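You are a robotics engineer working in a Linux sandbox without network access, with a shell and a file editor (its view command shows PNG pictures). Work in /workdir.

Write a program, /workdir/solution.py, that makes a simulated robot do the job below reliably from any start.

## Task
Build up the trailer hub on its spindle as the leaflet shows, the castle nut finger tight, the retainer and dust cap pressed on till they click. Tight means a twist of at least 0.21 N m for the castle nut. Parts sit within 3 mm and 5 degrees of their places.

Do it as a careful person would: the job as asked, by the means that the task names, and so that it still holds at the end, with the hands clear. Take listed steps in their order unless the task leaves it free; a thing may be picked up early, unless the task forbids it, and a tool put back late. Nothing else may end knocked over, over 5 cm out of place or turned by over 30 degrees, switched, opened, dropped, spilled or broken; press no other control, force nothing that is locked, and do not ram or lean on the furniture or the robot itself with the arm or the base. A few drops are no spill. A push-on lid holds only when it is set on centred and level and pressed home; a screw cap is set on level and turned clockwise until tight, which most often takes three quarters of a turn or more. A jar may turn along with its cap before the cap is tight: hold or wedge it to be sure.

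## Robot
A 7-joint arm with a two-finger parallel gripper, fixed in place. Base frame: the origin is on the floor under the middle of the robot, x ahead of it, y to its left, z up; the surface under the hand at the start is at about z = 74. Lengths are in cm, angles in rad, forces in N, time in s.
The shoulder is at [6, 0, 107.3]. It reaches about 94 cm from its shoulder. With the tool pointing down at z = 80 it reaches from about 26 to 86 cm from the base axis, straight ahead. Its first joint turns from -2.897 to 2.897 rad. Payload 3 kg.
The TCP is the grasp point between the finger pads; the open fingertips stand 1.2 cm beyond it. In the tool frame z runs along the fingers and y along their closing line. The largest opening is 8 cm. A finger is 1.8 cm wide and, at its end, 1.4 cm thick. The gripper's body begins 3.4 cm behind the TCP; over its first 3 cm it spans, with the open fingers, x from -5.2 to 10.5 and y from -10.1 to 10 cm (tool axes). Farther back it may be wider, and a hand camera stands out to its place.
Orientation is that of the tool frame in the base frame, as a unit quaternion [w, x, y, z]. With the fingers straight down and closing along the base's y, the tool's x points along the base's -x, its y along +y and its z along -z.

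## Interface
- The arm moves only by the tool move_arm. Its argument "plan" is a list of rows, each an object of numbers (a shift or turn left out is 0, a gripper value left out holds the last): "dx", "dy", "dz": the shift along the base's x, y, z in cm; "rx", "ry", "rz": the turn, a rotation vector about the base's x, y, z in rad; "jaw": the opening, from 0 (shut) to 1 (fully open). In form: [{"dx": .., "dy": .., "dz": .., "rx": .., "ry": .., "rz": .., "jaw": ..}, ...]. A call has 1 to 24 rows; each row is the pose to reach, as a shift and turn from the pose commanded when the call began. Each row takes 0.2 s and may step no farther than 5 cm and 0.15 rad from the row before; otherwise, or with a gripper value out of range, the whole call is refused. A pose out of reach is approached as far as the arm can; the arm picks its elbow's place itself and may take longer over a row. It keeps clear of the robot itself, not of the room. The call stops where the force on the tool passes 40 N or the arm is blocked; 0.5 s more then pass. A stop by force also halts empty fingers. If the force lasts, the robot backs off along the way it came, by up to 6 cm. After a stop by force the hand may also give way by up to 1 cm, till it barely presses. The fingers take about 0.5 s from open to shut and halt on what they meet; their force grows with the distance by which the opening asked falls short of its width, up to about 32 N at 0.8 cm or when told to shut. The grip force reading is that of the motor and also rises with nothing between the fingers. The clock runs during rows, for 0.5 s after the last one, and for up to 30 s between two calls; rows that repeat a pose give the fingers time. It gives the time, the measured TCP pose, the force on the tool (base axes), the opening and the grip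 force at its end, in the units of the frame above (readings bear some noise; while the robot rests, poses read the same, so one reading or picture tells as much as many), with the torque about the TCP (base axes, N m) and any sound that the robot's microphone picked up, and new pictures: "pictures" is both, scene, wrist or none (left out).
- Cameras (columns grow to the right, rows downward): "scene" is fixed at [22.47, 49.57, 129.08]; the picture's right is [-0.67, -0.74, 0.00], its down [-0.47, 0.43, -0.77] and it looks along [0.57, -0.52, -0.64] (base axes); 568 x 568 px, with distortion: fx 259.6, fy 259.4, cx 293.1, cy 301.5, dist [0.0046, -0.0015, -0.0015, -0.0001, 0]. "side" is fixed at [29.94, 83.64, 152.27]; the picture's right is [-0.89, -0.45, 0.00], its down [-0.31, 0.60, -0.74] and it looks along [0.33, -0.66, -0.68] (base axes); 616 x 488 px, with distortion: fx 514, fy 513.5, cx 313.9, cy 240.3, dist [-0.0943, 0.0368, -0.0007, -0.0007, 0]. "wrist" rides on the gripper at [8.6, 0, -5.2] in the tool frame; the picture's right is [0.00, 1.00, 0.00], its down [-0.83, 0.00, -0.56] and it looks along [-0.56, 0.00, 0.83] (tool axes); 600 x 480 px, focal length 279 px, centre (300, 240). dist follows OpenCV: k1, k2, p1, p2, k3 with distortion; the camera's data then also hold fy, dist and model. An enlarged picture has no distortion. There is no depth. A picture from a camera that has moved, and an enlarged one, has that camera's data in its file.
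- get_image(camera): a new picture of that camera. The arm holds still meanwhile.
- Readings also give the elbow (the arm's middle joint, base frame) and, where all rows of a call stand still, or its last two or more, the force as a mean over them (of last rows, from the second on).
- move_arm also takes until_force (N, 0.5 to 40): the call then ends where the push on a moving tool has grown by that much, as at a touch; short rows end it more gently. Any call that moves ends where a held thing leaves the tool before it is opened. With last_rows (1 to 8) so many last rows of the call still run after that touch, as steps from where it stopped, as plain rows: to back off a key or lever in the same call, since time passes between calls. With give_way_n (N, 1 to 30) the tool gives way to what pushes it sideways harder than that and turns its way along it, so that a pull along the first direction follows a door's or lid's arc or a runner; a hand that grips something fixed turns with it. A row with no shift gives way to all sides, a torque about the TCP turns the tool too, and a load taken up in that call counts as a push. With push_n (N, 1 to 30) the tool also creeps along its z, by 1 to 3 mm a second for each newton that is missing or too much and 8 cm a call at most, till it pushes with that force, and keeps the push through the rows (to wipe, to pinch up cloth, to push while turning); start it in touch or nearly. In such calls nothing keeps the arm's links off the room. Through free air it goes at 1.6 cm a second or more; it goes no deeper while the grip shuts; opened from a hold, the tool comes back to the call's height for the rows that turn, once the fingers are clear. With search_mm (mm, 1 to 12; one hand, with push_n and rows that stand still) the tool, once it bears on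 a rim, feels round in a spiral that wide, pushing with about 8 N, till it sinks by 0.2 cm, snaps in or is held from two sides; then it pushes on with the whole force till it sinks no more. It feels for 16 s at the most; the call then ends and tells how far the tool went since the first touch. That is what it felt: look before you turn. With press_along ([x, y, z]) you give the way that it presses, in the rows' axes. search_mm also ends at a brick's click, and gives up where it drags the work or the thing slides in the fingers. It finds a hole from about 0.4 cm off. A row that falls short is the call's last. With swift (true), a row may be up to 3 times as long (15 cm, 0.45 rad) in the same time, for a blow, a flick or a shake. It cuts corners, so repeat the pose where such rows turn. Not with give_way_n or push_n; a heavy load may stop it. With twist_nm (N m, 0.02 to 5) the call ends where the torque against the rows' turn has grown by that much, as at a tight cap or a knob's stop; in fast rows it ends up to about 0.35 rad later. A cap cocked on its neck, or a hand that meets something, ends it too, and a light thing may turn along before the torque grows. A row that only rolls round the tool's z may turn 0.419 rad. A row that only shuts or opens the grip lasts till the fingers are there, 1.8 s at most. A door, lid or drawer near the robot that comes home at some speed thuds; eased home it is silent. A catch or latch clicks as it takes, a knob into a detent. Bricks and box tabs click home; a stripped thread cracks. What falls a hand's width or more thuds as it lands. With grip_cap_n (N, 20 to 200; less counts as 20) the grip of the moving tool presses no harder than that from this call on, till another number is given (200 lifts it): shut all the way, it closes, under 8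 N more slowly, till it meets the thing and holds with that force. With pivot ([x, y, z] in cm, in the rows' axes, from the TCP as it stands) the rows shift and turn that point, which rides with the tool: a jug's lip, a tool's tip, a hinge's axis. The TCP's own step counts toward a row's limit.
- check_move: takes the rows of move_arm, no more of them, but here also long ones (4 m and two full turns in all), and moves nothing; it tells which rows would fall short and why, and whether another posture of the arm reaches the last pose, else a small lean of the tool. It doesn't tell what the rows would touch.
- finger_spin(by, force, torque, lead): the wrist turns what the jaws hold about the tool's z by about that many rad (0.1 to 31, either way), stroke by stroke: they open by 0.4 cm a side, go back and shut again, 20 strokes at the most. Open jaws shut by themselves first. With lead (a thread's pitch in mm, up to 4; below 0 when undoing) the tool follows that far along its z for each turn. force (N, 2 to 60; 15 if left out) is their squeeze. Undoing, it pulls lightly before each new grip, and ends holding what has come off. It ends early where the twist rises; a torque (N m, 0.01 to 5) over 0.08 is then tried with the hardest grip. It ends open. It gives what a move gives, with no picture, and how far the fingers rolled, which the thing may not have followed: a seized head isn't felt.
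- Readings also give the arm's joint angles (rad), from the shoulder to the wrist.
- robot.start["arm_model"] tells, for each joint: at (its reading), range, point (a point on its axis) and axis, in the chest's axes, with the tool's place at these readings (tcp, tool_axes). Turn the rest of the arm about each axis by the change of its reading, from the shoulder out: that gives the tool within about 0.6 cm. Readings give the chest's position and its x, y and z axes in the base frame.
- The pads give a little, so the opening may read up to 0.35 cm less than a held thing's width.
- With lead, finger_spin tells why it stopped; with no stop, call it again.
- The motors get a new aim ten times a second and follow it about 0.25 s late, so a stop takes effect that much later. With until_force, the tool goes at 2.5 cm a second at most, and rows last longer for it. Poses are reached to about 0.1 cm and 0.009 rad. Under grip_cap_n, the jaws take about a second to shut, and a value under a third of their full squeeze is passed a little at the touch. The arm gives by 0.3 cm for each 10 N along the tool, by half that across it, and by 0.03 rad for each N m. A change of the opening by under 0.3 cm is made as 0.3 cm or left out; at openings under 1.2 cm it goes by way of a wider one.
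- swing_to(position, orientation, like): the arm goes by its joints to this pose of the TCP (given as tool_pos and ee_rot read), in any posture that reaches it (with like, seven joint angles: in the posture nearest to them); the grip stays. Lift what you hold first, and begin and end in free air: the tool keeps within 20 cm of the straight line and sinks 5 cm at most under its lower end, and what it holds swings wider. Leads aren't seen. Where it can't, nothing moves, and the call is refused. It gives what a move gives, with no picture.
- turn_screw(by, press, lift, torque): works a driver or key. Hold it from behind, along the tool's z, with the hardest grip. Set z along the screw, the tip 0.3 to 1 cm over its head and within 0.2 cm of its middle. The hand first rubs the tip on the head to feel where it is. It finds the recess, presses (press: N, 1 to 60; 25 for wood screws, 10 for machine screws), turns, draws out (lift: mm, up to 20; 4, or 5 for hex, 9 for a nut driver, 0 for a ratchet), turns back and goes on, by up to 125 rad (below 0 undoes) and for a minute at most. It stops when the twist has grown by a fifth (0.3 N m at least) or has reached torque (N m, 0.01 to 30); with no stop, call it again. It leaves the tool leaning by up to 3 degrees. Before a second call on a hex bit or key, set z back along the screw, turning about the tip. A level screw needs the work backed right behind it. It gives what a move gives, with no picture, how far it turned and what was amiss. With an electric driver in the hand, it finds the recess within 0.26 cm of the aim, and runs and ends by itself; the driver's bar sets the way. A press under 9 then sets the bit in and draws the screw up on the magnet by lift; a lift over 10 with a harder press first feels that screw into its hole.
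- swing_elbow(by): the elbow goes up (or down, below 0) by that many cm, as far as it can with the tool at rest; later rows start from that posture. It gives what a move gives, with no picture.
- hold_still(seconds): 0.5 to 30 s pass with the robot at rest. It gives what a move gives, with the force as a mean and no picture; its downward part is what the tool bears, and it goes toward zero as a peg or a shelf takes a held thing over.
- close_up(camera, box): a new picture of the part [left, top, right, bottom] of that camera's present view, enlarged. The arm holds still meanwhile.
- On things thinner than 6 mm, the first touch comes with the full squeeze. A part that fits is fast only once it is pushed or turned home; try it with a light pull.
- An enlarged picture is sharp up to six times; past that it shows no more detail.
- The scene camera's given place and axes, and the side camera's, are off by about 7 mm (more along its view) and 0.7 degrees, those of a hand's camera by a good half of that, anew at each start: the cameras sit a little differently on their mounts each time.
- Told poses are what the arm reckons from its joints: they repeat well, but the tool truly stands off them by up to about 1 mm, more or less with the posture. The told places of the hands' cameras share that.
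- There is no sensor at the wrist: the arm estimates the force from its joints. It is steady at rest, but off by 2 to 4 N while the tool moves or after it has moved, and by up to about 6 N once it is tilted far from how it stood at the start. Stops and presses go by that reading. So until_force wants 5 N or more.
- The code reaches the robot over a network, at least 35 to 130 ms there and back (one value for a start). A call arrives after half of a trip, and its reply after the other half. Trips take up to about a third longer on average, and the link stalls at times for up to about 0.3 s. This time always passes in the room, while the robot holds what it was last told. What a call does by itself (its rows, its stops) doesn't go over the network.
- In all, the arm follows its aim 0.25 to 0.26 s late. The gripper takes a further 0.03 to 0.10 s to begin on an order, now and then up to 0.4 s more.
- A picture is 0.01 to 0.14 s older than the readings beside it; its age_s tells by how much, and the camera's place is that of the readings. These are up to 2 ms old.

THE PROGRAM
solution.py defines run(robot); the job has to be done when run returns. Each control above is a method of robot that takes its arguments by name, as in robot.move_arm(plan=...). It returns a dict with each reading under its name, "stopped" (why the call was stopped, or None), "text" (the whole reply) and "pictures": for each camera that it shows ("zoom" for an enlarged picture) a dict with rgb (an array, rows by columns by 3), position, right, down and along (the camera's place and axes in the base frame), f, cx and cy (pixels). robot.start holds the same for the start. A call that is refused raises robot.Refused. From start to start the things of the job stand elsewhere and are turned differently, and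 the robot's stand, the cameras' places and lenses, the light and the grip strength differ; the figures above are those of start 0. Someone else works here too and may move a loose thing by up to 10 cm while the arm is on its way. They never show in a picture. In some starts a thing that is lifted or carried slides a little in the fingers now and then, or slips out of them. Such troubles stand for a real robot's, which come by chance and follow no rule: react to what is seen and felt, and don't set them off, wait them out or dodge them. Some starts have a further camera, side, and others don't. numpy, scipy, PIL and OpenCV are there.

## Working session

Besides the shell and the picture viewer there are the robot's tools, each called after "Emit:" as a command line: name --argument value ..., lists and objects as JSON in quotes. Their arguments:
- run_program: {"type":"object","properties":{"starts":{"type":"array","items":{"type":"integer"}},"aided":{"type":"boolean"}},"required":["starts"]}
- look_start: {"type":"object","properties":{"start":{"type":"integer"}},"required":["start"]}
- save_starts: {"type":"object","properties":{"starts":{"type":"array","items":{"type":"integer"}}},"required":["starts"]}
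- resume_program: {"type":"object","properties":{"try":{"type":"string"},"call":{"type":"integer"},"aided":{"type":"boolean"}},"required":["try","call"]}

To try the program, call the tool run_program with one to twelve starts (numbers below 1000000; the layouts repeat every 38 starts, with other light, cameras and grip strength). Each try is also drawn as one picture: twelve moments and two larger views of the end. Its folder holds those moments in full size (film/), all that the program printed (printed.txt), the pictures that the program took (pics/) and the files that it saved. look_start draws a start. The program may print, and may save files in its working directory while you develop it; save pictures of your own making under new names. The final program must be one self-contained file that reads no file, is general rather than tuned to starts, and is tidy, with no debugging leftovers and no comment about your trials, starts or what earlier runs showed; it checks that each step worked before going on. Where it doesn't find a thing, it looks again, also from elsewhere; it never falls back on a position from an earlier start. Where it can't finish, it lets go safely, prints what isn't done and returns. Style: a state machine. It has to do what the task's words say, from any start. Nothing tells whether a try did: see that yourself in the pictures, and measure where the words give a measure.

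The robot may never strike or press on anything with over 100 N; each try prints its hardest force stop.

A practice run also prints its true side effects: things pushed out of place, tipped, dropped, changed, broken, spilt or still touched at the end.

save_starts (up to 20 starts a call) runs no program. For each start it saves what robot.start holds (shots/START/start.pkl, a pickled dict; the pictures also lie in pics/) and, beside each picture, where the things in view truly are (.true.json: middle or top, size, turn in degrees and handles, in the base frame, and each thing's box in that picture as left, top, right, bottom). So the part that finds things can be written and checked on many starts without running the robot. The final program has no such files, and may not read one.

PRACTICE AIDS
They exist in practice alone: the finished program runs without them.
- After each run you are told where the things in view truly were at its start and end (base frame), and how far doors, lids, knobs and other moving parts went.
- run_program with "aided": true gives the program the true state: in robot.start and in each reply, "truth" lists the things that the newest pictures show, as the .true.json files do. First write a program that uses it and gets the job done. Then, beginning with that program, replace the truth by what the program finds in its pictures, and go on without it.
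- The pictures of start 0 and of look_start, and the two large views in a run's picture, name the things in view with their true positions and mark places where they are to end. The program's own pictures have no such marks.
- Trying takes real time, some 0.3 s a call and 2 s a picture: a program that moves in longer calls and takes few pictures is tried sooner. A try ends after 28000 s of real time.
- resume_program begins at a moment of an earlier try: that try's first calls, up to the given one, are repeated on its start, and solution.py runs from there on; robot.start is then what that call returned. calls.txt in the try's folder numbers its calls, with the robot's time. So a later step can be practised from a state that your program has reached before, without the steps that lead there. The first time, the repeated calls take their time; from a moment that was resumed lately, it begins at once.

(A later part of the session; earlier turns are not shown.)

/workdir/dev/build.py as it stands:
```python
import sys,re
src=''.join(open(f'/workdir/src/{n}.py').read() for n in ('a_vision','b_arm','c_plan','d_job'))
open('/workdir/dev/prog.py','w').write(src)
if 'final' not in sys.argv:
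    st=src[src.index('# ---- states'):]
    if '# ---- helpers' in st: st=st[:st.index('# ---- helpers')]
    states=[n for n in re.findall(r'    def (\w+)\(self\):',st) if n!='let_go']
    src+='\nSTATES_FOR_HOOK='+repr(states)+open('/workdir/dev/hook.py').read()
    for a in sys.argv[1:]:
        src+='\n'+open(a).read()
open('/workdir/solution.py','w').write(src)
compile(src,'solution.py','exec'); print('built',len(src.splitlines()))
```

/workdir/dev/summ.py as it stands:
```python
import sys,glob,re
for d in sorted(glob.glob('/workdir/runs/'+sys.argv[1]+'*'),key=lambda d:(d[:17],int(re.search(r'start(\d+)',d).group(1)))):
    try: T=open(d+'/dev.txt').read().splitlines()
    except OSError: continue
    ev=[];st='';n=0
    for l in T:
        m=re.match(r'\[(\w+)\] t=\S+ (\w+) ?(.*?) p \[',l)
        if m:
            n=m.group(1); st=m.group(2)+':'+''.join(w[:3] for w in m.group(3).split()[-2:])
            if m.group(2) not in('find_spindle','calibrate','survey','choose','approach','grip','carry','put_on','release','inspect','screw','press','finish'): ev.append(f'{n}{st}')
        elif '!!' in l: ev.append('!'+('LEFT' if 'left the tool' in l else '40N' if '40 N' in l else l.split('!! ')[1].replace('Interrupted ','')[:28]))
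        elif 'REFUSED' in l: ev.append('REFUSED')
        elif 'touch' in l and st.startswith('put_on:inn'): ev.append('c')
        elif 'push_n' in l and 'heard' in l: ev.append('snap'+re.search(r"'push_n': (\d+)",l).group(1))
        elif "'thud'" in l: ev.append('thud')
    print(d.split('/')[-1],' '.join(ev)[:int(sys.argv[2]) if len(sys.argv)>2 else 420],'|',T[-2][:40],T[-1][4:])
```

```bash
cd /workdir && cp -r src src_v5 && cat dev/o_fault.py dev/o_drop.py; cat src/b_arm.py; cat dev/hook.py
```

```text
FAULTS={6:[0.7,0.0],7:[1.3,0.0]}
_put_on=Job.put_on
def _faulty(self):
    todo=FAULTS.get(PARTS.index(self.part))
    if not todo: return _put_on(self)
    f=todo.pop(0); a=self.arm; print(f'   !! Interrupted FAULT{f}')
    if f=='half':
        nxt=_put_on(self); a.read(self.robot.finger_spin(by=12,force=15,torque=0.35,lead=1.5)); self.let_go(); return self.inspect
    top=max([SPINDLE_TOP]+[self.seat_of(o).foot[2]+o.shape.height for o in self.fitted])
    mid=self.spindle.foot+f*heading(2.0+PARTS.index(self.part))
    a.go(*self.tool_pose_for(at_height(mid,top+0.8)),step=1.0,settle=1)
    p,ax=self.tool_pose_for(at_height(mid,BENCH+self.part.touch+0.1))
    a.feel_down(at_height(p,max(p[2],self.floor)),ax)
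    self.let_go()
    return self.recover
Job.put_on=_faulty

_RNG=[None]; _DROPPED=set(); DROP_P=0.7; SEED=1
_carry=Job.carry
def _dropping(self):
    a=self.arm
    if _RNG[0] is None: _RNG[0]=np.random.default_rng(int(abs(self.spindle.foot[0]*1000+self.eye.mount[0]*1e5))+SEED)
    g=_RNG[0]
    if self.part not in _DROPPED:
        _DROPPED.add(self.part)
        if g.random()<(0.25 if self.part is WHEEL_HUB else DROP_P):
            h=self.carrying_height; a.rise(h); f=g.uniform(0.2,1.0)
            goal=a.position+f*(at_height(self.spindle.foot,h)-a.position)
            way=goal-a.position; n=int(np.linalg.norm(way)/4)+3
            rows=[dict(zip(('dx','dy','dz'),map(float,way*k/n))) for k in range(1,n+1)]
            rows[-2]['jaw']=min(1.0,(self.part.width+1.5)/8)
            a.read(self.robot.move_arm(plan=rows)); a.jaws(0)
            print(f'   !! Interrupted DROP{level_distance(a.position,self.spindle.foot):.0f}')
            raise Interrupted('test')
    return _carry(self)
Job.carry=_dropping


# ---------------------------------------------------------------- arm and camera

ROLL_MIDDLE, ROLL_REACH = 0.78, 2.6      # the yaws that the wrist allows, counted from the arm's bearing
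TIP = 1.2                                # the fingertips stand this far beyond the TCP


class Interrupted(Exception):
    """A move through free air didn't get to its end."""


def bearing(point):
    return np.arctan2(point[..., 1], point[..., 0] - SHOULDER[0])


def tool_axes(yaw, tilt=0.0):
    """The fingers point down; a tilt above 0 lowers the camera's side of the hand."""
    return turn(yaw * UP) @ turn(-tilt * ACROSS) @ DOWN


def attitude(position, axes):
    """The tool's lean about x and y and its yaw, the yaw counted the way the wrist gets there."""
    lean = lean_of(-axes[:, 2])
    across = turn(-lean) @ axes[:, 1]
    middle = bearing(position) + ROLL_MIDDLE
    return lean + UP * (middle + wrap(np.arctan2(-across[0], across[1]) - middle))


def axes_of(attitude):
    return turn(attitude * [1, 1, 0]) @ tool_axes(attitude[2])


class Arm:
    """Moves the tool to poses in the base frame and keeps the newest readings."""

    def __init__(self, robot):
        self.robot = robot
        self.sounds, self.lost_hold, self.stuck = "", False, False
        self.read(robot.start)
        self.first_pose, self.first_joints = self.pose, self.joints

    def read(self, reply, aim=None):
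        """Takes in a reply. aim is the commanded position and attitude, if the call ran as planned.
        Rows count from the commanded pose, so that is followed here, evened out against the readings."""
        self.position, self.opening = np.array(reply["tool_pos"], float), reply["opening"]
        self.axes = Rotation.from_quat(np.roll(reply["ee_rot"], -1)).as_matrix()
        self.joints = np.array(reply["joint angles"], float)
        self.sounds += str(reply.get("heard") or "")
        self.lost_hold |= "left the tool" in (reply["stopped"] or "")
        reached = np.r_[self.position, attitude(self.position, self.axes)]
        if aim is None or reply["stopped"] or np.abs(reached - aim).max() > 0.35:
            self.aim, self.readings = reached, 1
        else:
            self.readings = min(self.readings + 1, 5)
            self.aim = aim + (reached - aim) / self.readings
        return reply

    @property
    def pose(self):
        return Pose(self.position, self.axes)

    @property
    def heard_click(self):
        return "snap" in self.sounds or "click" in self.sounds

    def jaws(self, opening):
        """Sets the opening. A stop by force halts the fingers, so then it is asked for once more."""
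        plan = [{"jaw": float(np.clip(opening / 8, 0, 1))}]
        for _ in range(2):
            if not self.read(self.robot.move_arm(plan=plan), self.aim)["stopped"]:
                break

    def push(self, force):
        """Presses straight down, giving way to the sides."""
        self.read(self.robot.move_arm(plan=[{}] * 8, push_n=force, press_along=[0, 0, -1], give_way_n=3))

    def spin(self, way, torque, lead):
        """Screws what is held on (way 1) or off (way -1) by some turns. Tells what stopped it, or None."""
        return self.read(self.robot.finger_spin(by=31 * way, force=15, torque=torque, lead=lead * way))["stopped"]

    def swing(self, pose, joints):
        """Swings the arm to the pose, in the posture nearest to these joint angles, if there is a way."""
        orientation = np.roll(Rotation.from_matrix(pose.axes).as_quat(), 1)
        with suppress(self.robot.Refused):
            self.read(self.robot.swing_to(position=pose.foot.tolist(), orientation=orientation.tolist(),
                                          like=joints.tolist()))

    def follow(self, aims, **options):
        """Runs through these positions and attitudes in one call. Tells what stopped it, or None."""
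        plan = []
        for aim in aims:
            rotation = Rotation.from_matrix(axes_of(aim[3:]) @ axes_of(self.aim[3:]).T).as_rotvec()
            row = np.r_[aim[:3] - self.aim[:3], rotation]
            plan.append(dict(zip(("dx", "dy", "dz", "rx", "ry", "rz"), map(float, row))))
        return self.read(self.robot.move_arm(plan=plan, **options), aims[-1])["stopped"]

    def move(self, position, axes=None, step=4.5, settle=0, **options):
        """Goes straight to the pose. Tells what stopped it on the way, or None."""
        goal = np.r_[position, attitude(position, axes_of(self.aim[3:]) if axes is None else axes)]
        for _ in range(12):
            way = goal - self.aim
            count = int(max(np.linalg.norm(way[:3]) / step, (np.linalg.norm(way[3:5]) + abs(way[5])) / 0.14)) + 1
            aims = [self.aim + way * k / count for k in range(1, count + 1)]
            if count <= 20:
                return self.follow(aims + [goal] * settle, **options)
            stopped = self.follow(aims[:20], **options)
            if stopped:
                return stopped
        return "the arm doesn't get on"

    def go(self, position, axes=None, **options):
        stopped = self.move(position, axes, **options)
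        self.stuck = not stopped and np.linalg.norm(self.position - position) > 1.0
        if stopped or self.stuck:
            raise Interrupted(stopped or "the pose is out of reach")

    def unwind(self, height):
        """Frees the arm from a posture in which it can't go on: up, level, and back to how it began."""
        self.move(at_height(self.position, max(self.position[2], height)), step=3.0)
        self.move(self.position, tool_axes(self.aim[5]))
        self.move(at_height(self.position, height + 15))
        if self.position[2] > height + 4:
            self.swing(self.first_pose, self.first_joints)

    def rise(self, height):
        if self.position[2] < height - 0.5:
            self.go(at_height(self.aim, height), step=3.0)

    def travel(self, position, axes, height):
        """Goes to the pose, crossing the bench no lower than that height."""
        self.rise(height)
        if position[2] < height - 0.5:
            self.go(at_height(position, height), axes)
        self.go(position, axes, settle=2)

    def feel_down(self, position, axes=None, force=6.0, step=0.25):
        """Goes down slowly till it touches something. Tells how far above the goal it ended."""
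        self.move(position, axes, step, until_force=force)
        return self.position[2] - position[2]

    def lower(self, position, axes, slack=0.5, step=0.25):
        """Tells whether it got down to the pose. The force reading may jump in free air, so it tries twice."""
        return any(self.feel_down(position, axes, force, step) < slack for force in (6, 12))


class Eye:
    """The hand camera."""

    def __init__(self, arm):
        self.arm, self.mount = arm, np.zeros(6)
        self.first = self.wide()

    def wide(self):
        return View(self.arm.robot.get_image(camera="wrist")["pictures"]["wrist"], self.mount)

    def close(self, shape, pose, margin):
        """An enlarged picture of the shape and that many cm round it."""
        points = self.arm.first_pose.place(self.arm.pose.local(pose.place(shape.above[0])))
        pixels, size = self.first.project(points), self.first.size
        extent = np.ptp(pixels, axis=0) + 2 * margin * self.first.scale(points.mean(0))
        box = np.round(size * np.clip((extent / size).max(), 1 / 6, 0.9) / 20) * 20
        box = np.round(size * box[0] / size[0])
        corner = np.clip(np.round((pixels.min(0) + pixels.max(0) - box) / 2), 0, size - box)
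        reply = self.arm.robot.close_up(camera="wrist", box=[int(v) for v in (*corner, *(corner + box))])
        return View(reply["pictures"]["zoom"], self.mount)

    def sees_edge_on(self, pose):
        """Seen so, a ring's edges are straight, and any straight edges would pass for them."""
        camera = self.arm.pose.place(self.arm.first_pose.local(self.first.camera()[0]))
        return abs(pose.axis @ unit(camera - pose.foot)) < 0.12

    def calibrate(self, sightings):
        """Sets the camera's mount so that all sightings, each (view, points, pixels), show one spindle,
        and gives that spindle."""
        def spindle_at(x):
            return Pose(at_height(x[6:8], BENCH), turn(x[8] * UP))

        def misfit(x):
            errors = [(view.project(spindle_at(x).place(points), x[:6]) - pixels).ravel() / np.sqrt(len(points))
                      for view, _, points, pixels in sightings]
            return np.concatenate([*errors, x[:3] / [0.35, 0.35, 0.75], x[3:6] / 0.005])

        last = sightings[-1][1]
        x = least_squares(misfit, np.r_[self.mount, last.foot[:2], last.yaw], x_scale="jac").x
        self.mount[:] = x[:6]
        return spindle_at(x)


# ======== development hook (never part of the final program)
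import pickle as _pk, time as _tm
np.set_printoptions(precision=2, suppress=True, linewidth=200)
_LOG = []
CPU_GUARD = 1500
_OUT = open('dev.txt', 'w'); _print = print; _BRIEF = []


def print(*a):
    line = ' '.join(map(str, a)); _OUT.write(line + '\n'); _OUT.flush()
    if line.startswith(('Stopped', 'The hub', 'END')): _print(line[:200])


_LAST = {}
_NAMES = {id(v): k for k, v in list(globals().items()) if isinstance(v, Shape)}
_TRUE = {"SEAL": "seal", "NARROW_END_UP": "bearing", "WIDE_END_UP": "bearing", "HUB": "hub", "WASHER": "washer", "NUT": "castle", "RETAINER": "retainer", "CAP": "cap"}


def _snap():
    j = _LAST.get('job')
    if not j or not j.spindle: return {}
    return dict(mount=j.eye.mount.copy(), spindle=(j.spindle.foot.copy(), j.spindle.axes.copy()), todo=[PARTS.index(p) for p in j.todo], part=PARTS.index(j.part),
                places={PARTS.index(p): (q.foot.copy(), q.axes.copy()) for p, q in j.places.items()}, leaflet=j.leaflet and j.leaflet.foot.copy(),
                held=j.held and (j.held.foot.copy(), j.held.axes.copy()), opening=j.arm.opening)


class _Spy:
    def __init__(s, robot):
        s._r = robot; s.start = robot.start; s.Refused = robot.Refused; s.n = 0

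    def __getattr__(s, name):
        f = getattr(s._r, name)

        def call(**kw):
            if _tm.process_time() > CPU_GUARD: raise SystemError('cpu guard')
            try:
                r = f(**kw)
            except s._r.Refused as e:
                print('   REFUSED', name, str(e)[:200]); raise
            s.n += 1; _LAST['n'] = s.n
            if 'tool_pos' in r: _LAST['r'] = r
            if name in ('get_image', 'close_up'):
                pic = dict(list(r['pictures'].values())[0])
                pic['rgb'] = cv2.imencode('.png', pic['rgb'])[1]
                _LOG.append(dict(pic=pic, **_snap(), truth=r.get('truth'), n=s.n, state=_LAST.get('state'), fits=[],
                                 joints={k: v for k, v in _LAST.get('r', s.start).items() if 'joint' in k or 'elbow' in k or k == 'time'}, p=_LAST.get('r', s.start)['tool_pos'], q=_LAST.get('r', s.start)['ee_rot']))
            else:
                odd = {k: v for k, v in r.items() if k in ('stopped', 'heard', 'fingers rolled') and v or 'reach' in k}
                if odd or 'push_n' in kw or name == 'finger_spin':
                    print('     ', s.n, name, {k: v for k, v in kw.items() if k != 'plan'}, 'p', r['tool_pos'], 'F', r['force'], 'op', r['opening'], str(odd).replace("'stopped': ", '').replace('stopped in ', '').replace('the force on the tool changed by as much as was asked', 'touch').replace('; the commanded pose is now the measured one', '')[:70])
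            return r
        return call


_locate = locate
_QUIET = [0]


def _note(view, shape, out, hiders, tag):
    name = _NAMES.get(id(shape), '?'); e = _LOG[-1]; note = ''
    if e['truth'] and name in _TRUE:
        ts = [t for t in e['truth'] if _TRUE[name] in t['name'] and 'rest' not in t['name']]
        if ts:
            mid = out.middle(shape)
            t = min(ts, key=lambda t: np.linalg.norm(mid - t['centre']))
            note = f"err {mid - t['centre']} true tilt {t.get('tilt')}"
    e['fits'].append(dict(shape=name, foot=out.foot.copy(), axes=out.axes.copy(), match=out.match, mount=view.mount.copy(),
                          px=view.project(out.place(view.visible(shape, out, hiders)[0]))))
    print(f"    {tag}[{len(_LOG) - 1}] {name} {out.foot} tilt {np.degrees(out.tilt):.1f} m {out.match:.2f} {note}")


def locate(view, shape, poses, shifts, ways, hiders=(), *a, **kw):
    out = _locate(view, shape, poses, shifts, ways, hiders, *a, **kw)
    if not _QUIET[0]: _note(view, shape, out, hiders, 'fit')
    return out


_fit_resting = Job.fit_resting


def _resting(self, view, part, point, reach, tilts):
    _QUIET[0] = 1
    try: out = _fit_resting(self, view, part, point, reach, tilts)
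    finally: _QUIET[0] = 0
    _note(view, part.shape, out, self.hiders(), 'fit' if len(tilts) == 1 else 'fallen')
    return out


Job.fit_resting = _resting


def _wrap(name):
    f = getattr(Job, name)

    def state(self):
        _LAST['job'] = self
        _LAST['state'] = name + ' ' + (self.part.name if self.part else '')
        r = _LAST.get('r', {})
        print(f"[{_LAST.get('n')}] t={r.get('time')} {_LAST['state']} p {self.arm.position} op {self.arm.opening}" + (f" held {self.held.foot} {self.held.axes[:, 2]}" if self.held else ''))
        try:
            return f(self)
        except (Interrupted, GiveUp) as e:
            print('   !!', type(e).__name__, e); raise
        finally:
            if name == 'calibrate': print('    mount', self.eye.mount * [1, 1, 1, 100, 100, 100], 'spindle', self.spindle.foot, round(self.spindle.yaw, 3))
            if name == 'approach' and self.grasp: g = self.grasp; print(f"    grasp roll {wrap(attitude(self.arm.position, g.axes)[2] - bearing(self.arm.position)):.2f} tilt {np.arcsin(-g.axes[2, 0]):.2f} shift {g.shift} cost {g.cost:.1f} direct {g.direct}")
            if name == 'survey' and self.leaflet and 'leaf' not in _LAST: _LAST['leaf'] = 1; print('    leaflet', self.spindle.local(self.leaflet.foot))
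    setattr(Job, name, state)


for _n in STATES_FOR_HOOK:
    _wrap(_n)


def run(robot):
    job = Job(_Spy(robot))
    try:
        job.run()
    finally:
        print('END t', _LAST.get('r', {}).get('time'), 'calls', _LAST.get('n'), 'pictures', len(_LOG), 'cpu', round(_tm.process_time()))
        _pk.dump(_LOG, open('log.pkl', 'wb'))
```

```bash
cd /workdir && sed -i '1s/.*/FAULTS={7:[1.3]}/' dev/o_fault.py && python dev/resume.py 061_start76 327 survey dev/o_fault.py
```

```text
built 1703
```

Emit:
resume_program --try "061_start76" --call 327

```text
start 76: the program ran to its end; ended at 1777 s after 332 calls; force stops 1, the hardest at 44 N; side effects: hub inner was dropped, not set down; hub body was dropped, not set down; hub outer was dropped, not set down; picture: runs/091_start76/film.png
truly, at the start (base frame, cm): grease seal middle [65.9, 40.1, 74.4], turned -76.0 degrees; taper bearing middle [54.8, 38.3, 74.7], turned -135.0 degrees; wheel hub middle [78.3, 21.4, 78.0], turned 174.0 degrees; taper bearing middle [53.0, 20.4, 74.8], turned 64.0 degrees; spindle washer middle [68.8, 8.3, 75.7], turned 73.0 degrees; castle nut middle [72.1, 47.2, 74.9], turned 79.0 degrees; nut retainer middle [51.6, 10.5, 74.5], turned 12.0 degrees; dust cap middle [79.3, 34.3, 75.6], turned 13.0 degrees
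truly, at the end (base frame, cm): grease seal middle [68.0, 25.0, 78.2], turned -104.0 degrees; taper bearing middle [68.0, 25.0, 79.5], turned 158.0 degrees; wheel hub middle [68.0, 25.0, 82.4], turned 20.0 degrees; taper bearing middle [68.0, 25.0, 85.0], turned 60.0 degrees; spindle washer middle [68.0, 25.0, 85.9], turned 63.0 degrees; castle nut middle [68.0, 25.0, 86.9], turned 51.0 degrees; nut retainer middle [68.0, 25.0, 88.0], turned -43.0 degrees; dust cap middle [68.1, 25.0, 87.4], turned -149.0 degrees; washer rest middle [68.8, 8.3, 74.8], turned -16.0 degrees; leaflet middle [100.6, 30.0, 87.3], turned -90.0 degrees
The hub is built up.
END t 1776.7 calls 332 pictures 144 cpu 1072
```

```bash
cd /workdir && python dev/summ.py 091 400; grep -v 'fit\[\|fallen\[' runs/091_start76/dev.txt | cut -c1-150 | head -90; grep -n 'dropped' runs/061_start76/*.txt | head
```

```text
091_start76 !FAULT0.7 20recover:nutret 90hunt:nutret 114take_off:nutret 122set_down:nutret !FAULT0.0 158recover:nutret 162take_off:nutret snap20 !FAULT1.3 203recover:duscap 261hunt:duscap 283take_off:duscap 290set_down:duscap !FAULT0.0 318recover:duscap 322press_top:duscap | The hub is built up. t 1776.7 calls 332 pictures 144 cpu 1072
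[1] t=None survey castle nut p [ 44.09  24.95 110.09] op 5.2
    leaflet [22.5 -0.   0. ]
[3] t=601.6 choose castle nut p [ 44.1   24.95 109.97] op 5.2
[3] t=601.6 approach nut retainer p [ 44.1   24.95 109.97] op 5.2
    grasp roll -0.00 tilt -0.00 shift [0.   0.   0.83] cost 0.0 direct True
[7] t=606.7 grip nut retainer p [51.43 10.59 82.47] op 5.2
[13] t=615.3 carry nut retainer p [51.41 10.44 77.27] op 3.2 held [-0.01 -0.    1.33] [-0.  0. -1.]
   !! Interrupted FAULT0.7
[20] t=624.4 recover nut retainer p [67.9  25.71 89.22] op 5.59
[22] t=626.1 inspect nut retainer p [67.89 25.68 93.13] op 5.59
[31] t=656.3 survey nut retainer p [68.05 24.9  94.17] op 5.59
[37] t=664.5 choose nut retainer p [ 44.08  24.94 110.  ] op 5.59
[37] t=664.5 approach nut retainer p [ 44.08  24.94 110.  ] op 5.59
    grasp roll 2.79 tilt -0.14 shift [-1.92 -3.08  1.75] cost 25.2 direct False
[42] t=704.6 survey nut retainer p [79.77 24.15 84.55] op 5.3
[49] t=718.8 choose nut retainer p [ 44.09  24.95 109.99] op 5.3
[49] t=718.8 approach nut retainer p [ 44.09  24.95 109.99] op 5.3
    grasp roll 2.90 tilt -0.29 shift [1.1  2.63 1.91] cost 17.0 direct False
[54] t=759.4 survey nut retainer p [83.11 30.24 84.59] op 5.3
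[61] t=775.8 choose nut retainer p [ 43.99  25.01 110.02] op 5.3
[61] t=775.8 approach nut retainer p [ 43.99  25.01 110.02] op 5.3
    grasp roll 2.91 tilt -0.15 shift [1.07 2.69 1.91] cost 21.4 direct False
[66] t=815.9 survey nut retainer p [82.76 30.37 84.61] op 5.3
[90] t=914.4 hunt nut retainer p [ 34.93   7.77 109.98] op 5.3
[102] t=995.1 inspect nut retainer p [68.06 24.95 94.13] op 5.3
[114] t=1099.9 take_off nut retainer p [68.06 24.93 94.08] op 5.3
[122] t=1143.7 set_down nut retainer p [67.74 27.17 89.73] op 3.12 held [0.94 0.   0.99] [-0.46 -0.   -0.89]
      126 move_arm {'until_force': 6} p [58.87, 42.76, 75.49] F [-0.8, 0.6, -0.6] op 3.12 {"row 15: touch; the commanded pose now lies on the row's li
[129] t=1156.4 survey nut retainer p [57.73 41.76 78.14] op 5.64
[133] t=1160.7 choose nut retainer p [ 44.03  24.95 109.96] op 5.64
[133] t=1160.7 approach nut retainer p [ 44.03  24.95 109.96] op 5.64
    grasp roll 0.00 tilt -0.00 shift [0.   0.   0.83] cost 0.0 direct True
[137] t=1166.4 survey nut retainer p [58.49 42.39 82.44] op 5.33
[141] t=1178.7 choose nut retainer p [ 44.05  24.95 110.03] op 5.33
[141] t=1178.7 approach nut retainer p [ 44.05  24.95 110.03] op 5.33
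    grasp roll 0.52 tilt -0.00 shift [0.   0.   0.83] cost 0.2 direct True
[145] t=1184.7 grip nut retainer p [53.25 44.76 82.43] op 5.33
[151] t=1193.7 carry nut retainer p [53.28 44.81 77.3 ] op 3.15 held [ 0.01 -0.    1.43] [-0.01  0.   -1.  ]
   !! Interrupted FAULT0.0
[158] t=1203.2 recover nut retainer p [68.06 24.96 89.25] op 5.64
[160] t=1205.0 inspect nut retainer p [68.03 24.99 93.09] op 5.64
[162] t=1206.2 take_off nut retainer p [68.02 24.96 94.11] op 5.64
[169] t=1216.7 carry nut retainer p [68.28 24.78 91.1 ] op 3.2 held [ 0.13 -0.01  1.38] [-0.09  0.02 -1.  ]
[172] t=1220.0 put_on nut retainer p [68.07 24.9  92.08] op 3.2 held [ 0.47 -0.04  1.46] [-0.04  0.01 -1.  ]
      174 move_arm {'until_force': 6} p [68.34, 25.13, 89.18] F [-0.8, 0.8, -2.1] op 3.2 {"row 6: touch; the commanded pose now lies on the row's line
[174] t=1224.5 press nut retainer p [68.34 25.13 89.18] op 3.2 held [ 0.47 -0.04  1.46] [-0.04  0.01 -1.  ]
      175 move_arm {'push_n': 10, 'press_along': [0, 0, -1], 'give_way_n': 3} p [68.35, 25.12, 89.02] F [-3.6, 0.4, 11.0] op 3.2 {}
      176 move_arm {'push_n': 20, 'press_along': [0, 0, -1], 'give_way_n': 3} p [68.33, 25.11, 88.69] F [-4.9, -1.6, 19.2] op 3.2 {'heard': 'snap'}
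      177 move_arm {'push_n': 1, 'press_along': [0, 0, -1], 'give_way_n': 3} p [68.33, 25.11, 88.69] F [0.8, 1.9, 0.5] op 3.17 {}
[177] t=1231.0 release nut retainer p [68.33 25.11 88.69] op 3.17 held [ 0.47 -0.04  1.46] [-0.04  0.01 -1.  ]
[179] t=1232.9 inspect nut retainer p [68.22 25.02 88.41] op 5.59
[182] t=1235.0 survey nut retainer p [68.03 24.96 94.06] op 5.59
[184] t=1237.7 choose nut retainer p [ 44.02  24.95 109.91] op 5.59
[184] t=1237.7 approach dust cap p [ 44.02  24.95 109.91] op 5.59
    grasp roll -3.14 tilt -0.22 shift [0.  0.  0.8] cost 4.5 direct True
[189] t=1247.6 grip dust cap p [79.25 34.17 83.41] op 6.68
[195] t=1256.3 carry dust cap p [79.39 34.25 78.34] op 4.6 held [-0.51  0.    2.32] [ 0.22 -0.   -0.98]
   !! Interrupted FAULT1.3
      201 move_arm {'until_force': 6.0} p [66.86, 25.52, 90.83] F [1.1, 1.4, -0.2] op 4.6 {"row 7: touch; the commanded pose now lies on the row's lin
[203] t=1270.4 recover dust cap p [66.86 25.52 90.84] op 7.02
[205] t=1272.0 inspect dust cap p [66.79 25.48 93.01] op 7.02
[214] t=1289.8 survey dust cap p [68.07 24.95 94.13] op 7.02
[261] t=1471.5 hunt dust cap p [ 34.97   7.74 110.01] op 7.02
[272] t=1587.7 inspect dust cap p [68.09 24.96 94.12] op 7.02
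[283] t=1671.8 take_off dust cap p [68.07 24.9  94.09] op 7.02
[290] t=1718.1 set_down dust cap p [66.39 25.07 90.95] op 5.07 held [-0.61  0.    1.45] [ 0.38 -0.   -0.93]
      294 move_arm {'until_force': 6} p [49.03, 17.59, 75.56] F [-0.3, 2.5, -1.3] op 5.07 {"row 15: touch; the commanded pose now lies on the row's li
[297] t=1730.1 survey dust cap p [50.05 18.01 78.31] op 6.97
[301] t=1733.9 choose dust cap p [ 44.03  24.96 109.97] op 6.97
[301] t=1733.9 approach dust cap p [ 44.03  24.96 109.97] op 6.97
    grasp roll -0.00 tilt 0.22 shift [0.  0.  0.8] cost 0.9 direct True
[305] t=1739.7 grip dust cap p [49.01 17.31 83.48] op 6.66
[311] t=1748.3 carry dust cap p [49.13 17.33 78.34] op 4.65 held [ 0.56 -0.    2.31] [-0.22  0.   -0.98]
   !! Interrupted FAULT0.0
[318] t=1759.0 recover dust cap p [68.12 25.04 88.68] op 7.05
[320] t=1760.7 inspect dust cap p [68.07 25.03 93.08] op 7.05
[322] t=1762.1 press_top dust cap p [68.07 24.94 94.09] op 7.05
      326 move_arm {'until_force': 38} p [68.05, 24.96, 90.26] F [-9.7, -3.7, 26.2] op 0.0 {'heard': 'snap'}
      327 move_arm {'until_force': 38} p [68.09, 24.97, 90.28] F [-2.2, -0.6, 4.1] op 0.0 {'row 6: the force on the tool passed its limit at 44 N (the
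[329] t=1773.9 inspect dust cap p [68.1  25.04 95.08] op 7.02
[331] t=1775.1 finish dust cap p [68.11 24.97 94.01] op 7.02
The hub is built up.
END t 1776.7 calls 332 pictures 144 cpu 1072
```

```bash
cd /workdir && python dev/build.py && tail -3 solution.py
```

```text
built 1673
    finally:
        print('END t', _LAST.get('r', {}).get('time'), 'calls', _LAST.get('n'), 'pictures', len(_LOG), 'cpu', round(_tm.process_time()))
        _pk.dump(_LOG, open('log.pkl', 'wb'))
```

Emit:
run_program --starts '[158,159,160,161,162,163,164,165,166,167,168,169]'

```text
start 158: the program ran to its end; ended at 526 s after 254 calls; force stops 1, the hardest at 40 N; side effects: none; picture: runs/092_start158/film.png
truly, at the start (base frame, cm): grease seal middle [51.2, 0.3, 74.4], turned -120.0 degrees; taper bearing middle [47.9, 11.6, 74.7], turned 131.0 degrees; wheel hub middle [72.1, 15.4, 78.0], turned -30.0 degrees; taper bearing middle [58.3, -12.4, 74.8], turned 113.0 degrees; spindle washer middle [69.0, -21.1, 75.7], turned 89.0 degrees; castle nut middle [47.1, -34.0, 74.9], turned 157.0 degrees; nut retainer middle [76.3, -3.0, 74.5], turned 161.0 degrees; dust cap middle [43.5, -9.2, 75.6], turned 177.0 degrees
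truly, at the end (base frame, cm): grease seal middle [63.0, 0.0, 78.2], turned -126.0 degrees; taper bearing middle [63.0, 0.0, 79.5], turned 113.0 degrees; wheel hub middle [63.1, 0.0, 82.4], turned -90.0 degrees; taper bearing middle [63.0, 0.0, 85.0], turned 43.0 degrees; spindle washer middle [63.0, 0.0, 85.9], turned 91.0 degrees; castle nut middle [63.0, 0.0, 86.9], turned 98.0 degrees; nut retainer middle [63.0, 0.0, 88.0], turned 134.0 degrees; dust cap middle [63.1, 0.0, 87.4], turned -169.0 degrees; washer rest middle [69.0, -21.1, 74.8], turned -1.0 degrees; leaflet middle [94.1, -7.6, 87.3], turned -93.0 degrees
The hub is built up.
END t 525.4 calls 254 pictures 66 cpu 57

start 159: the program ran to its end; ended at 514 s after 254 calls; force stops 0; side effects: none; picture: runs/092_start159/film.png
truly, at the start (base frame, cm): grease seal middle [78.2, 26.1, 74.4], turned -131.0 degrees; taper bearing middle [53.8, 26.1, 74.7], turned 103.0 degrees; wheel hub middle [68.1, 54.1, 78.0], turned 124.0 degrees; taper bearing middle [74.8, 16.8, 74.8], turned 113.0 degrees; spindle washer middle [60.8, 0.5, 75.7], turned 100.0 degrees; castle nut middle [63.9, 12.8, 74.9], turned 110.0 degrees; nut retainer middle [51.3, 11.0, 74.5], turned -78.0 degrees; dust cap middle [71.0, 6.3, 75.6], turned 71.0 degrees; washer rest middle [60.8, 0.5, 74.8], turned 10.0 degrees
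truly, at the end (base frame, cm): grease seal middle [68.0, 30.0, 78.2], turned 75.0 degrees; taper bearing middle [68.0, 30.0, 79.5], turned 106.0 degrees; wheel hub middle [68.0, 30.0, 82.4], turned 118.0 degrees; taper bearing middle [68.0, 30.0, 85.0], turned 43.0 degrees; spindle washer middle [68.0, 30.0, 85.9], turned 119.0 degrees; castle nut middle [68.0, 30.0, 86.9], turned 96.0 degrees; nut retainer middle [68.0, 30.0, 88.0], turned -79.0 degrees; dust cap middle [68.0, 30.0, 87.5], turned 91.0 degrees; leaflet middle [97.5, 24.9, 87.3], turned -89.0 degrees
The hub is built up.
END t 513.9 calls 254 pictures 67 cpu 50

start 160: the program ran to its end; ended at 574 s after 281 calls; force stops 0; side effects: none; picture: runs/092_start160/film.png
truly, at the start (base frame, cm): grease seal middle [52.7, 11.4, 74.4], turned -64.0 degrees; taper bearing middle [55.0, 28.3, 74.7], turned 18.0 degrees; wheel hub middle [70.4, 41.4, 78.0], turned -16.0 degrees; taper bearing middle [52.9, -3.3, 74.8], turned 120.0 degrees; spindle washer middle [57.0, -21.9, 75.7], turned 120.0 degrees; castle nut middle [61.1, -4.2, 74.9], turned 19.0 degrees; nut retainer middle [69.3, -26.4, 74.5], turned -132.0 degrees; dust cap middle [70.0, -10.8, 75.6], turned 87.0 degrees
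truly, at the end (base frame, cm): grease seal middle [63.0, 10.0, 78.2], turned -58.0 degrees; taper bearing middle [63.0, 10.0, 79.5], turned 0.0 degrees; wheel hub middle [63.0, 10.0, 82.4], turned -80.0 degrees; taper bearing middle [63.0, 10.0, 85.0], turned 90.0 degrees; spindle washer middle [63.0, 10.1, 85.9], turned 101.0 degrees; castle nut middle [63.0, 10.0, 86.9], turned -93.0 degrees; nut retainer middle [63.0, 10.0, 88.0], turned -66.0 degrees; dust cap middle [63.0, 10.0, 87.4], turned 106.0 degrees; leaflet middle [92.3, 0.3, 87.3], turned -90.0 degrees
The hub is built up.
END t 573.5 calls 281 pictures 77 cpu 70

start 161: the program ran to its end; ended at 463 s after 215 calls; force stops 0; side effects: none; picture: runs/092_start161/film.png
truly, at the start (base frame, cm): grease seal middle [74.2, 26.7, 74.4], turned 87.0 degrees; taper bearing middle [48.6, 57.9, 74.7], turned -169.0 degrees; wheel hub middle [70.1, 47.0, 78.0], turned -163.0 degrees; taper bearing middle [53.9, 15.1, 74.8], turned 56.0 degrees; spindle washer middle [51.2, 4.9, 75.7], turned 75.0 degrees; castle nut middle [75.5, 19.5, 74.9], turned -138.0 degrees; nut retainer middle [39.4, 20.1, 74.5], turned -133.0 degrees; dust cap middle [63.0, 16.7, 75.6], turned 153.0 degrees; washer rest middle [51.2, 4.9, 74.8], turned -15.0 degrees
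truly, at the end (base frame, cm): grease seal middle [63.0, 30.0, 78.2], turned -28.0 degrees; taper bearing middle [63.0, 30.0, 79.5], turned 164.0 degrees; wheel hub middle [63.0, 30.0, 82.4], turned -153.0 degrees; taper bearing middle [63.0, 30.0, 85.0], turned 47.0 degrees; spindle washer middle [62.9, 30.0, 85.9], turned 119.0 degrees; castle nut middle [63.0, 30.0, 86.9], turned 164.0 degrees; nut retainer middle [63.0, 30.0, 88.0], turned -137.0 degrees; dust cap middle [63.0, 30.0, 87.5], turned 104.0 degrees; leaflet middle [94.9, 36.2, 87.3], turned -94.0 degrees
The hub is built up.
END t 462.5 calls 215 pictures 57 cpu 41

start 162: the program ran to its end; ended at 507 s after 252 calls; force stops 0; side effects: none; picture: runs/092_start162/film.png
truly, at the start (base frame, cm): grease seal middle [58.0, 22.2, 74.4], turned -117.0 degrees; taper bearing middle [76.1, 50.4, 74.7], turned -69.0 degrees; wheel hub middle [55.4, 45.6, 78.0], turned 165.0 degrees; taper bearing middle [70.3, 17.5, 74.8], turned 108.0 degrees; spindle washer middle [70.6, 5.8, 75.7], turned 112.0 degrees; castle nut middle [83.3, 13.8, 74.9], turned -22.0 degrees; nut retainer middle [48.6, 14.6, 74.5], turned -137.0 degrees; dust cap middle [70.3, -4.7, 75.6], turned 35.0 degrees
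truly, at the end (base frame, cm): grease seal middle [73.0, 30.0, 78.2], turned -113.0 degrees; taper bearing middle [73.0, 30.0, 79.5], turned 113.0 degrees; wheel hub middle [73.0, 29.9, 82.3], turned 113.0 degrees; taper bearing middle [73.0, 30.0, 85.0], turned 60.0 degrees; spindle washer middle [73.0, 30.0, 85.9], turned 116.0 degrees; castle nut middle [73.0, 30.0, 86.9], turned -32.0 degrees; nut retainer middle [73.0, 30.0, 88.0], turned -126.0 degrees; dust cap middle [73.0, 29.9, 87.4], turned 64.0 degrees; leaflet middle [100.2, 30.3, 87.3], turned -89.0 degrees; washer rest middle [70.6, 5.8, 74.8], turned 22.0 degrees
The hub is built up.
END t 507.4 calls 252 pictures 65 cpu 44

start 163: the program ran to its end; ended at 577 s after 289 calls; force stops 0; side effects: none; picture: runs/092_start163/film.png
truly, at the start (base frame, cm): grease seal middle [60.5, 51.6, 74.4], turned -117.0 degrees; taper bearing middle [61.6, 61.7, 74.7], turned -66.0 degrees; wheel hub middle [73.6, 46.6, 78.0], turned -19.0 degrees; taper bearing middle [45.5, 19.7, 74.8], turned 107.0 degrees; spindle washer middle [49.0, 1.9, 75.7], turned 101.0 degrees; castle nut middle [70.3, 16.7, 74.9], turned -117.0 degrees; nut retainer middle [72.9, 29.3, 74.5], turned -8.0 degrees; dust cap middle [55.0, 15.6, 75.6], turned -104.0 degrees
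truly, at the end (base frame, cm): grease seal middle [63.0, 30.0, 78.2], turned -90.0 degrees; taper bearing middle [63.0, 30.0, 79.5], turned -23.0 degrees; wheel hub middle [63.0, 30.1, 82.4], turned -63.0 degrees; taper bearing middle [63.0, 30.0, 85.0], turned 108.0 degrees; spindle washer middle [63.0, 30.0, 85.9], turned 119.0 degrees; castle nut middle [63.0, 30.0, 86.9], turned 161.0 degrees; nut retainer middle [63.0, 30.0, 88.0], turned -154.0 degrees; dust cap middle [63.0, 30.1, 87.4], turned -94.0 degrees; leaflet middle [95.6, 27.0, 87.3], turned -88.0 degrees
The hub is built up.
END t 576.6 calls 289 pictures 74 cpu 61

start 164: the program ran to its end; ended at 546 s after 266 calls; force stops 0; side effects: none; picture: runs/092_start164/film.png
truly, at the start (base frame, cm): grease seal middle [61.2, 19.9, 74.4], turned -39.0 degrees; taper bearing middle [71.9, 43.2, 74.7], turned -112.0 degrees; wheel hub middle [69.9, 57.6, 78.0], turned 148.0 degrees; taper bearing middle [67.0, 11.0, 74.8], turned 97.0 degrees; spindle washer middle [58.5, 0.2, 75.7], turned 86.0 degrees; castle nut middle [77.2, 22.3, 74.9], turned 95.0 degrees; nut retainer middle [78.4, 32.1, 74.5], turned -137.0 degrees; dust cap middle [68.7, 1.0, 75.6], turned 20.0 degrees; washer rest middle [58.5, 0.2, 74.8], turned -4.0 degrees
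truly, at the end (base frame, cm): grease seal middle [68.0, 30.0, 78.2], turned -33.0 degrees; taper bearing middle [68.0, 30.0, 79.5], turned 157.0 degrees; wheel hub middle [68.0, 30.0, 82.4], turned 116.0 degrees; taper bearing middle [68.0, 30.0, 85.0], turned 95.0 degrees; spindle washer middle [68.0, 30.0, 85.9], turned 117.0 degrees; castle nut middle [68.0, 30.0, 86.9], turned -14.0 degrees; nut retainer middle [68.0, 30.0, 88.0], turned 71.0 degrees; dust cap middle [68.0, 30.0, 87.4], turned 45.0 degrees; leaflet middle [97.9, 37.5, 87.3], turned -92.0 degrees
The hub is built up.
END t 546.1 calls 266 pictures 68 cpu 64

start 165: the program ran to its end; ended at 522 s after 243 calls; force stops 0; side effects: none; picture: runs/092_start165/film.png
truly, at the start (base frame, cm): grease seal middle [52.6, 20.4, 74.4], turned -20.0 degrees; taper bearing middle [62.0, 13.9, 74.7], turned -26.0 degrees; wheel hub middle [74.6, 23.5, 78.0], turned 106.0 degrees; taper bearing middle [49.8, -18.8, 74.8], turned 53.0 degrees; spindle washer middle [64.7, -32.5, 75.7], turned 79.0 degrees; castle nut middle [66.9, -12.6, 74.9], turned 57.0 degrees; nut retainer middle [79.6, -26.3, 74.5], turned 142.0 degrees; dust cap middle [75.5, -10.3, 75.6], turned 158.0 degrees
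truly, at the end (base frame, cm): grease seal middle [63.0, 0.0, 78.2], turned -45.0 degrees; taper bearing middle [63.0, 0.0, 79.5], turned -67.0 degrees; wheel hub middle [63.1, 0.0, 82.4], turned 90.0 degrees; taper bearing middle [63.0, 0.0, 85.0], turned 70.0 degrees; spindle washer middle [63.0, 0.0, 85.9], turned 91.0 degrees; castle nut middle [63.0, 0.0, 86.9], turned -47.0 degrees; nut retainer middle [63.0, 0.0, 88.0], turned 146.0 degrees; dust cap middle [63.1, 0.0, 87.4], turned 152.0 degrees; leaflet middle [95.0, 1.3, 87.3], turned -88.0 degrees
The hub is built up.
END t 521.5 calls 243 pictures 63 cpu 44

start 166: the program ran to its end; ended at 557 s after 299 calls; force stops 0; side effects: none; picture: runs/092_start166/film.png
truly, at the start (base frame, cm): grease seal middle [55.6, 35.5, 74.4], turned -74.0 degrees; taper bearing middle [79.9, 24.6, 74.7], turned -159.0 degrees; wheel hub middle [73.3, 37.9, 78.0], turned -127.0 degrees; taper bearing middle [58.7, -0.2, 74.8], turned 125.0 degrees; spindle washer middle [69.2, -3.9, 75.7], turned 106.0 degrees; castle nut middle [51.1, 20.2, 74.9], turned -121.0 degrees; nut retainer middle [70.5, 10.0, 74.5], turned -119.0 degrees; dust cap middle [37.9, 0.0, 75.6], turned 163.0 degrees
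truly, at the end (base frame, cm): grease seal middle [63.0, 20.0, 78.2], turned -97.0 degrees; taper bearing middle [63.0, 20.0, 79.5], turned -143.0 degrees; wheel hub middle [63.0, 20.0, 82.4], turned -160.0 degrees; taper bearing middle [63.0, 20.0, 85.0], turned 144.0 degrees; spindle washer middle [62.9, 20.0, 85.9], turned 113.0 degrees; castle nut middle [63.0, 20.0, 86.9], turned -82.0 degrees; nut retainer middle [63.0, 20.0, 88.0], turned 124.0 degrees; dust cap middle [63.0, 20.0, 87.5], turned -178.0 degrees; leaflet middle [95.4, 19.5, 87.3], turned -92.0 degrees; washer rest middle [69.2, -3.9, 74.8], turned 16.0 degrees
The hub is built up.
END t 557.0 calls 299 pictures 77 cpu 59

start 167: the program ran to its end; ended at 574 s after 281 calls; force stops 0; side effects: none; picture: runs/092_start167/film.png
truly, at the start (base frame, cm): grease seal middle [46.6, 38.4, 74.4], turned 101.0 degrees; taper bearing middle [72.8, 32.5, 74.7], turned -28.0 degrees; wheel hub middle [53.2, 21.0, 78.0], turned 45.0 degrees; taper bearing middle [51.1, 2.8, 74.8], turned 68.0 degrees; spindle washer middle [60.1, 3.0, 75.7], turned 119.0 degrees; castle nut middle [74.0, 25.6, 74.9], turned 44.0 degrees; nut retainer middle [71.2, 11.6, 74.5], turned -52.0 degrees; dust cap middle [70.8, -2.7, 75.6], turned -162.0 degrees; washer rest middle [60.1, 3.0, 74.8], turned 29.0 degrees
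truly, at the end (base frame, cm): grease seal middle [63.0, 20.0, 78.2], turned 76.0 degrees; taper bearing middle [63.0, 20.0, 79.5], turned 23.0 degrees; wheel hub middle [63.0, 20.0, 82.4], turned -71.0 degrees; taper bearing middle [63.0, 20.0, 85.0], turned 87.0 degrees; spindle washer middle [63.0, 20.0, 85.9], turned 95.0 degrees; castle nut middle [63.0, 20.0, 86.9], turned -149.0 degrees; nut retainer middle [63.0, 20.0, 88.0], turned -176.0 degrees; dust cap middle [63.0, 20.0, 87.4], turned -140.0 degrees; washer rest middle [60.1, 3.0, 74.8], turned 29.0 degrees; leaflet middle [91.8, 20.2, 87.3], turned -85.0 degrees
The hub is built up.
END t 573.6 calls 281 pictures 71 cpu 59

start 168: the program crashed; ended at 958 s after 203 calls; force stops 0; side effects: none; picture: runs/092_start168/film.png
truly, at the start (base frame, cm): grease seal middle [80.3, 28.8, 74.4], turned 106.0 degrees; taper bearing middle [61.0, 36.8, 74.7], turned -61.0 degrees; wheel hub middle [78.2, 41.8, 78.0], turned -101.0 degrees; taper bearing middle [52.4, 8.8, 74.8], turned 100.0 degrees; spindle washer middle [55.2, -3.4, 75.7], turned 71.0 degrees; castle nut middle [55.5, 25.6, 74.9], turned -36.0 degrees; nut retainer middle [79.6, 18.4, 74.5], turned -98.0 degrees; dust cap middle [73.1, -1.4, 75.6], turned 127.0 degrees
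truly, at the end (base frame, cm): grease seal middle [68.0, 20.0, 78.2], turned 40.0 degrees; taper bearing middle [68.0, 20.0, 79.5], turned -67.0 degrees; wheel hub middle [40.0, 58.2, 78.4], turned 39.0 degrees; taper bearing middle [52.4, 8.8, 74.8], turned 100.0 degrees; spindle washer middle [55.2, -3.4, 75.7], turned 71.0 degrees; castle nut middle [55.5, 25.6, 74.9], turned -36.0 degrees; nut retainer middle [58.2, 40.2, 74.5], turned 150.0 degrees; dust cap middle [73.1, -1.4, 75.6], turned 127.0 degrees; washer rest middle [55.2, -3.4, 74.8], turned -19.0 degrees; leaflet middle [101.3, 16.6, 87.3], turned -90.0 degrees
END t 900.4 calls 203 pictures 105 cpu 1633
Traceback (most recent call last):
  File "solution.py", line 993, in run
    state = state()
  File "solution.py", line 1653, in state
    return f(self)
  File "solution.py", line 1259, in hunt
    poses = [self.sight_loose([part], Pose(spot), 1.8)[1] for spot in spots]
             ~~~~~~~~~~~~~~~~^^^^^^^^^^^^^^^^^^^^^^^^^
  File "solution.py", line 1112, in sight_loose
    view, point = self.eye.close(shape, guess, reach + (3.5 if shape is WASHER else 1.0)), guess.middle(shape)
                  ~~~~~~~~~~~~~~^^^^^^^^^^^^^^^^^^^^^^^^^^^^^^^^^^^^^^^^^^^^^^^^^^^^^^^^^
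  File "solution.py", line 647, in close
    reply = self.arm.robot.close_up(camera="wrist", box=[int(v) for v in (*corner, *(corner + box))])
  File "solution.py", line 1587, in call
    if _tm.process_time() > CPU_GUARD: raise SystemError('cpu guard')
                                       ^^^^^^^^^^^^^^^^^^^^^^^^^^^^^^
SystemError: cpu guard

During handling of the above exception, another exception occurred:

Traceback (most recent call last):
  File "solution.py", line 1670, in run
    job.run()
    ~~~~~~~^^
  File "solution.py", line 998, in run
    self.stop(reason)
    ~~~~~~~~~^^^^^^^^
  File "solution.py", line 1543, in stop
    self.let_go()
    ~~~~~~~~~~~^^
  File "solution.py", line 1521, in let_go
    arm.jaws(self.part.width + 2.3)
    ~~~~~~~~^^^^^^^^^^^^^^^^^^^^^^^
  File "solution.py", line 553, in jaws
    if not self.read(self.robot.move_arm(plan=plan), self.aim)["stopped"]:
                     ~~~~~~~~~~~~~~~~~~~^^^^^^^^^^^
  File "solution.py", line 1587, in call
    if _tm.process_time() > CPU_GUARD: raise SystemError('cpu guard')
                                       ^^^^^^^^^^^^^^^^^^^^^^^^^^^^^^
SystemError: cpu guard

start 169: the program ran to its end; ended at 565 s after 289 calls; force stops 0; side effects: none; picture: runs/092_start169/film.png
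truly, at the start (base frame, cm): grease seal middle [44.2, 42.7, 74.4], turned 52.0 degrees; taper bearing middle [74.1, 55.8, 74.7], turned 160.0 degrees; wheel hub middle [72.3, 36.4, 78.0], turned -109.0 degrees; taper bearing middle [49.6, 17.8, 74.8], turned 110.0 degrees; spindle washer middle [67.9, 5.0, 75.7], turned 106.0 degrees; castle nut middle [49.6, 31.7, 74.9], turned -158.0 degrees; nut retainer middle [47.6, 3.2, 74.5], turned -28.0 degrees; dust cap middle [67.9, 21.6, 75.6], turned -107.0 degrees
truly, at the end (base frame, cm): grease seal middle [63.0, 35.0, 78.2], turned 37.0 degrees; taper bearing middle [63.0, 35.0, 79.5], turned 0.0 degrees; wheel hub middle [63.0, 35.0, 82.4], turned 121.0 degrees; taper bearing middle [62.9, 35.0, 85.0], turned 137.0 degrees; spindle washer middle [63.0, 35.0, 85.9], turned 130.0 degrees; castle nut middle [63.0, 35.0, 86.9], turned -131.0 degrees; nut retainer middle [63.0, 35.0, 88.0], turned -1.0 degrees; dust cap middle [63.0, 35.0, 87.4], turned -158.0 degrees; leaflet middle [95.2, 34.2, 87.3], turned -90.0 degrees
The hub is built up.
END t 565.0 calls 289 pictures 76 cpu 53
```

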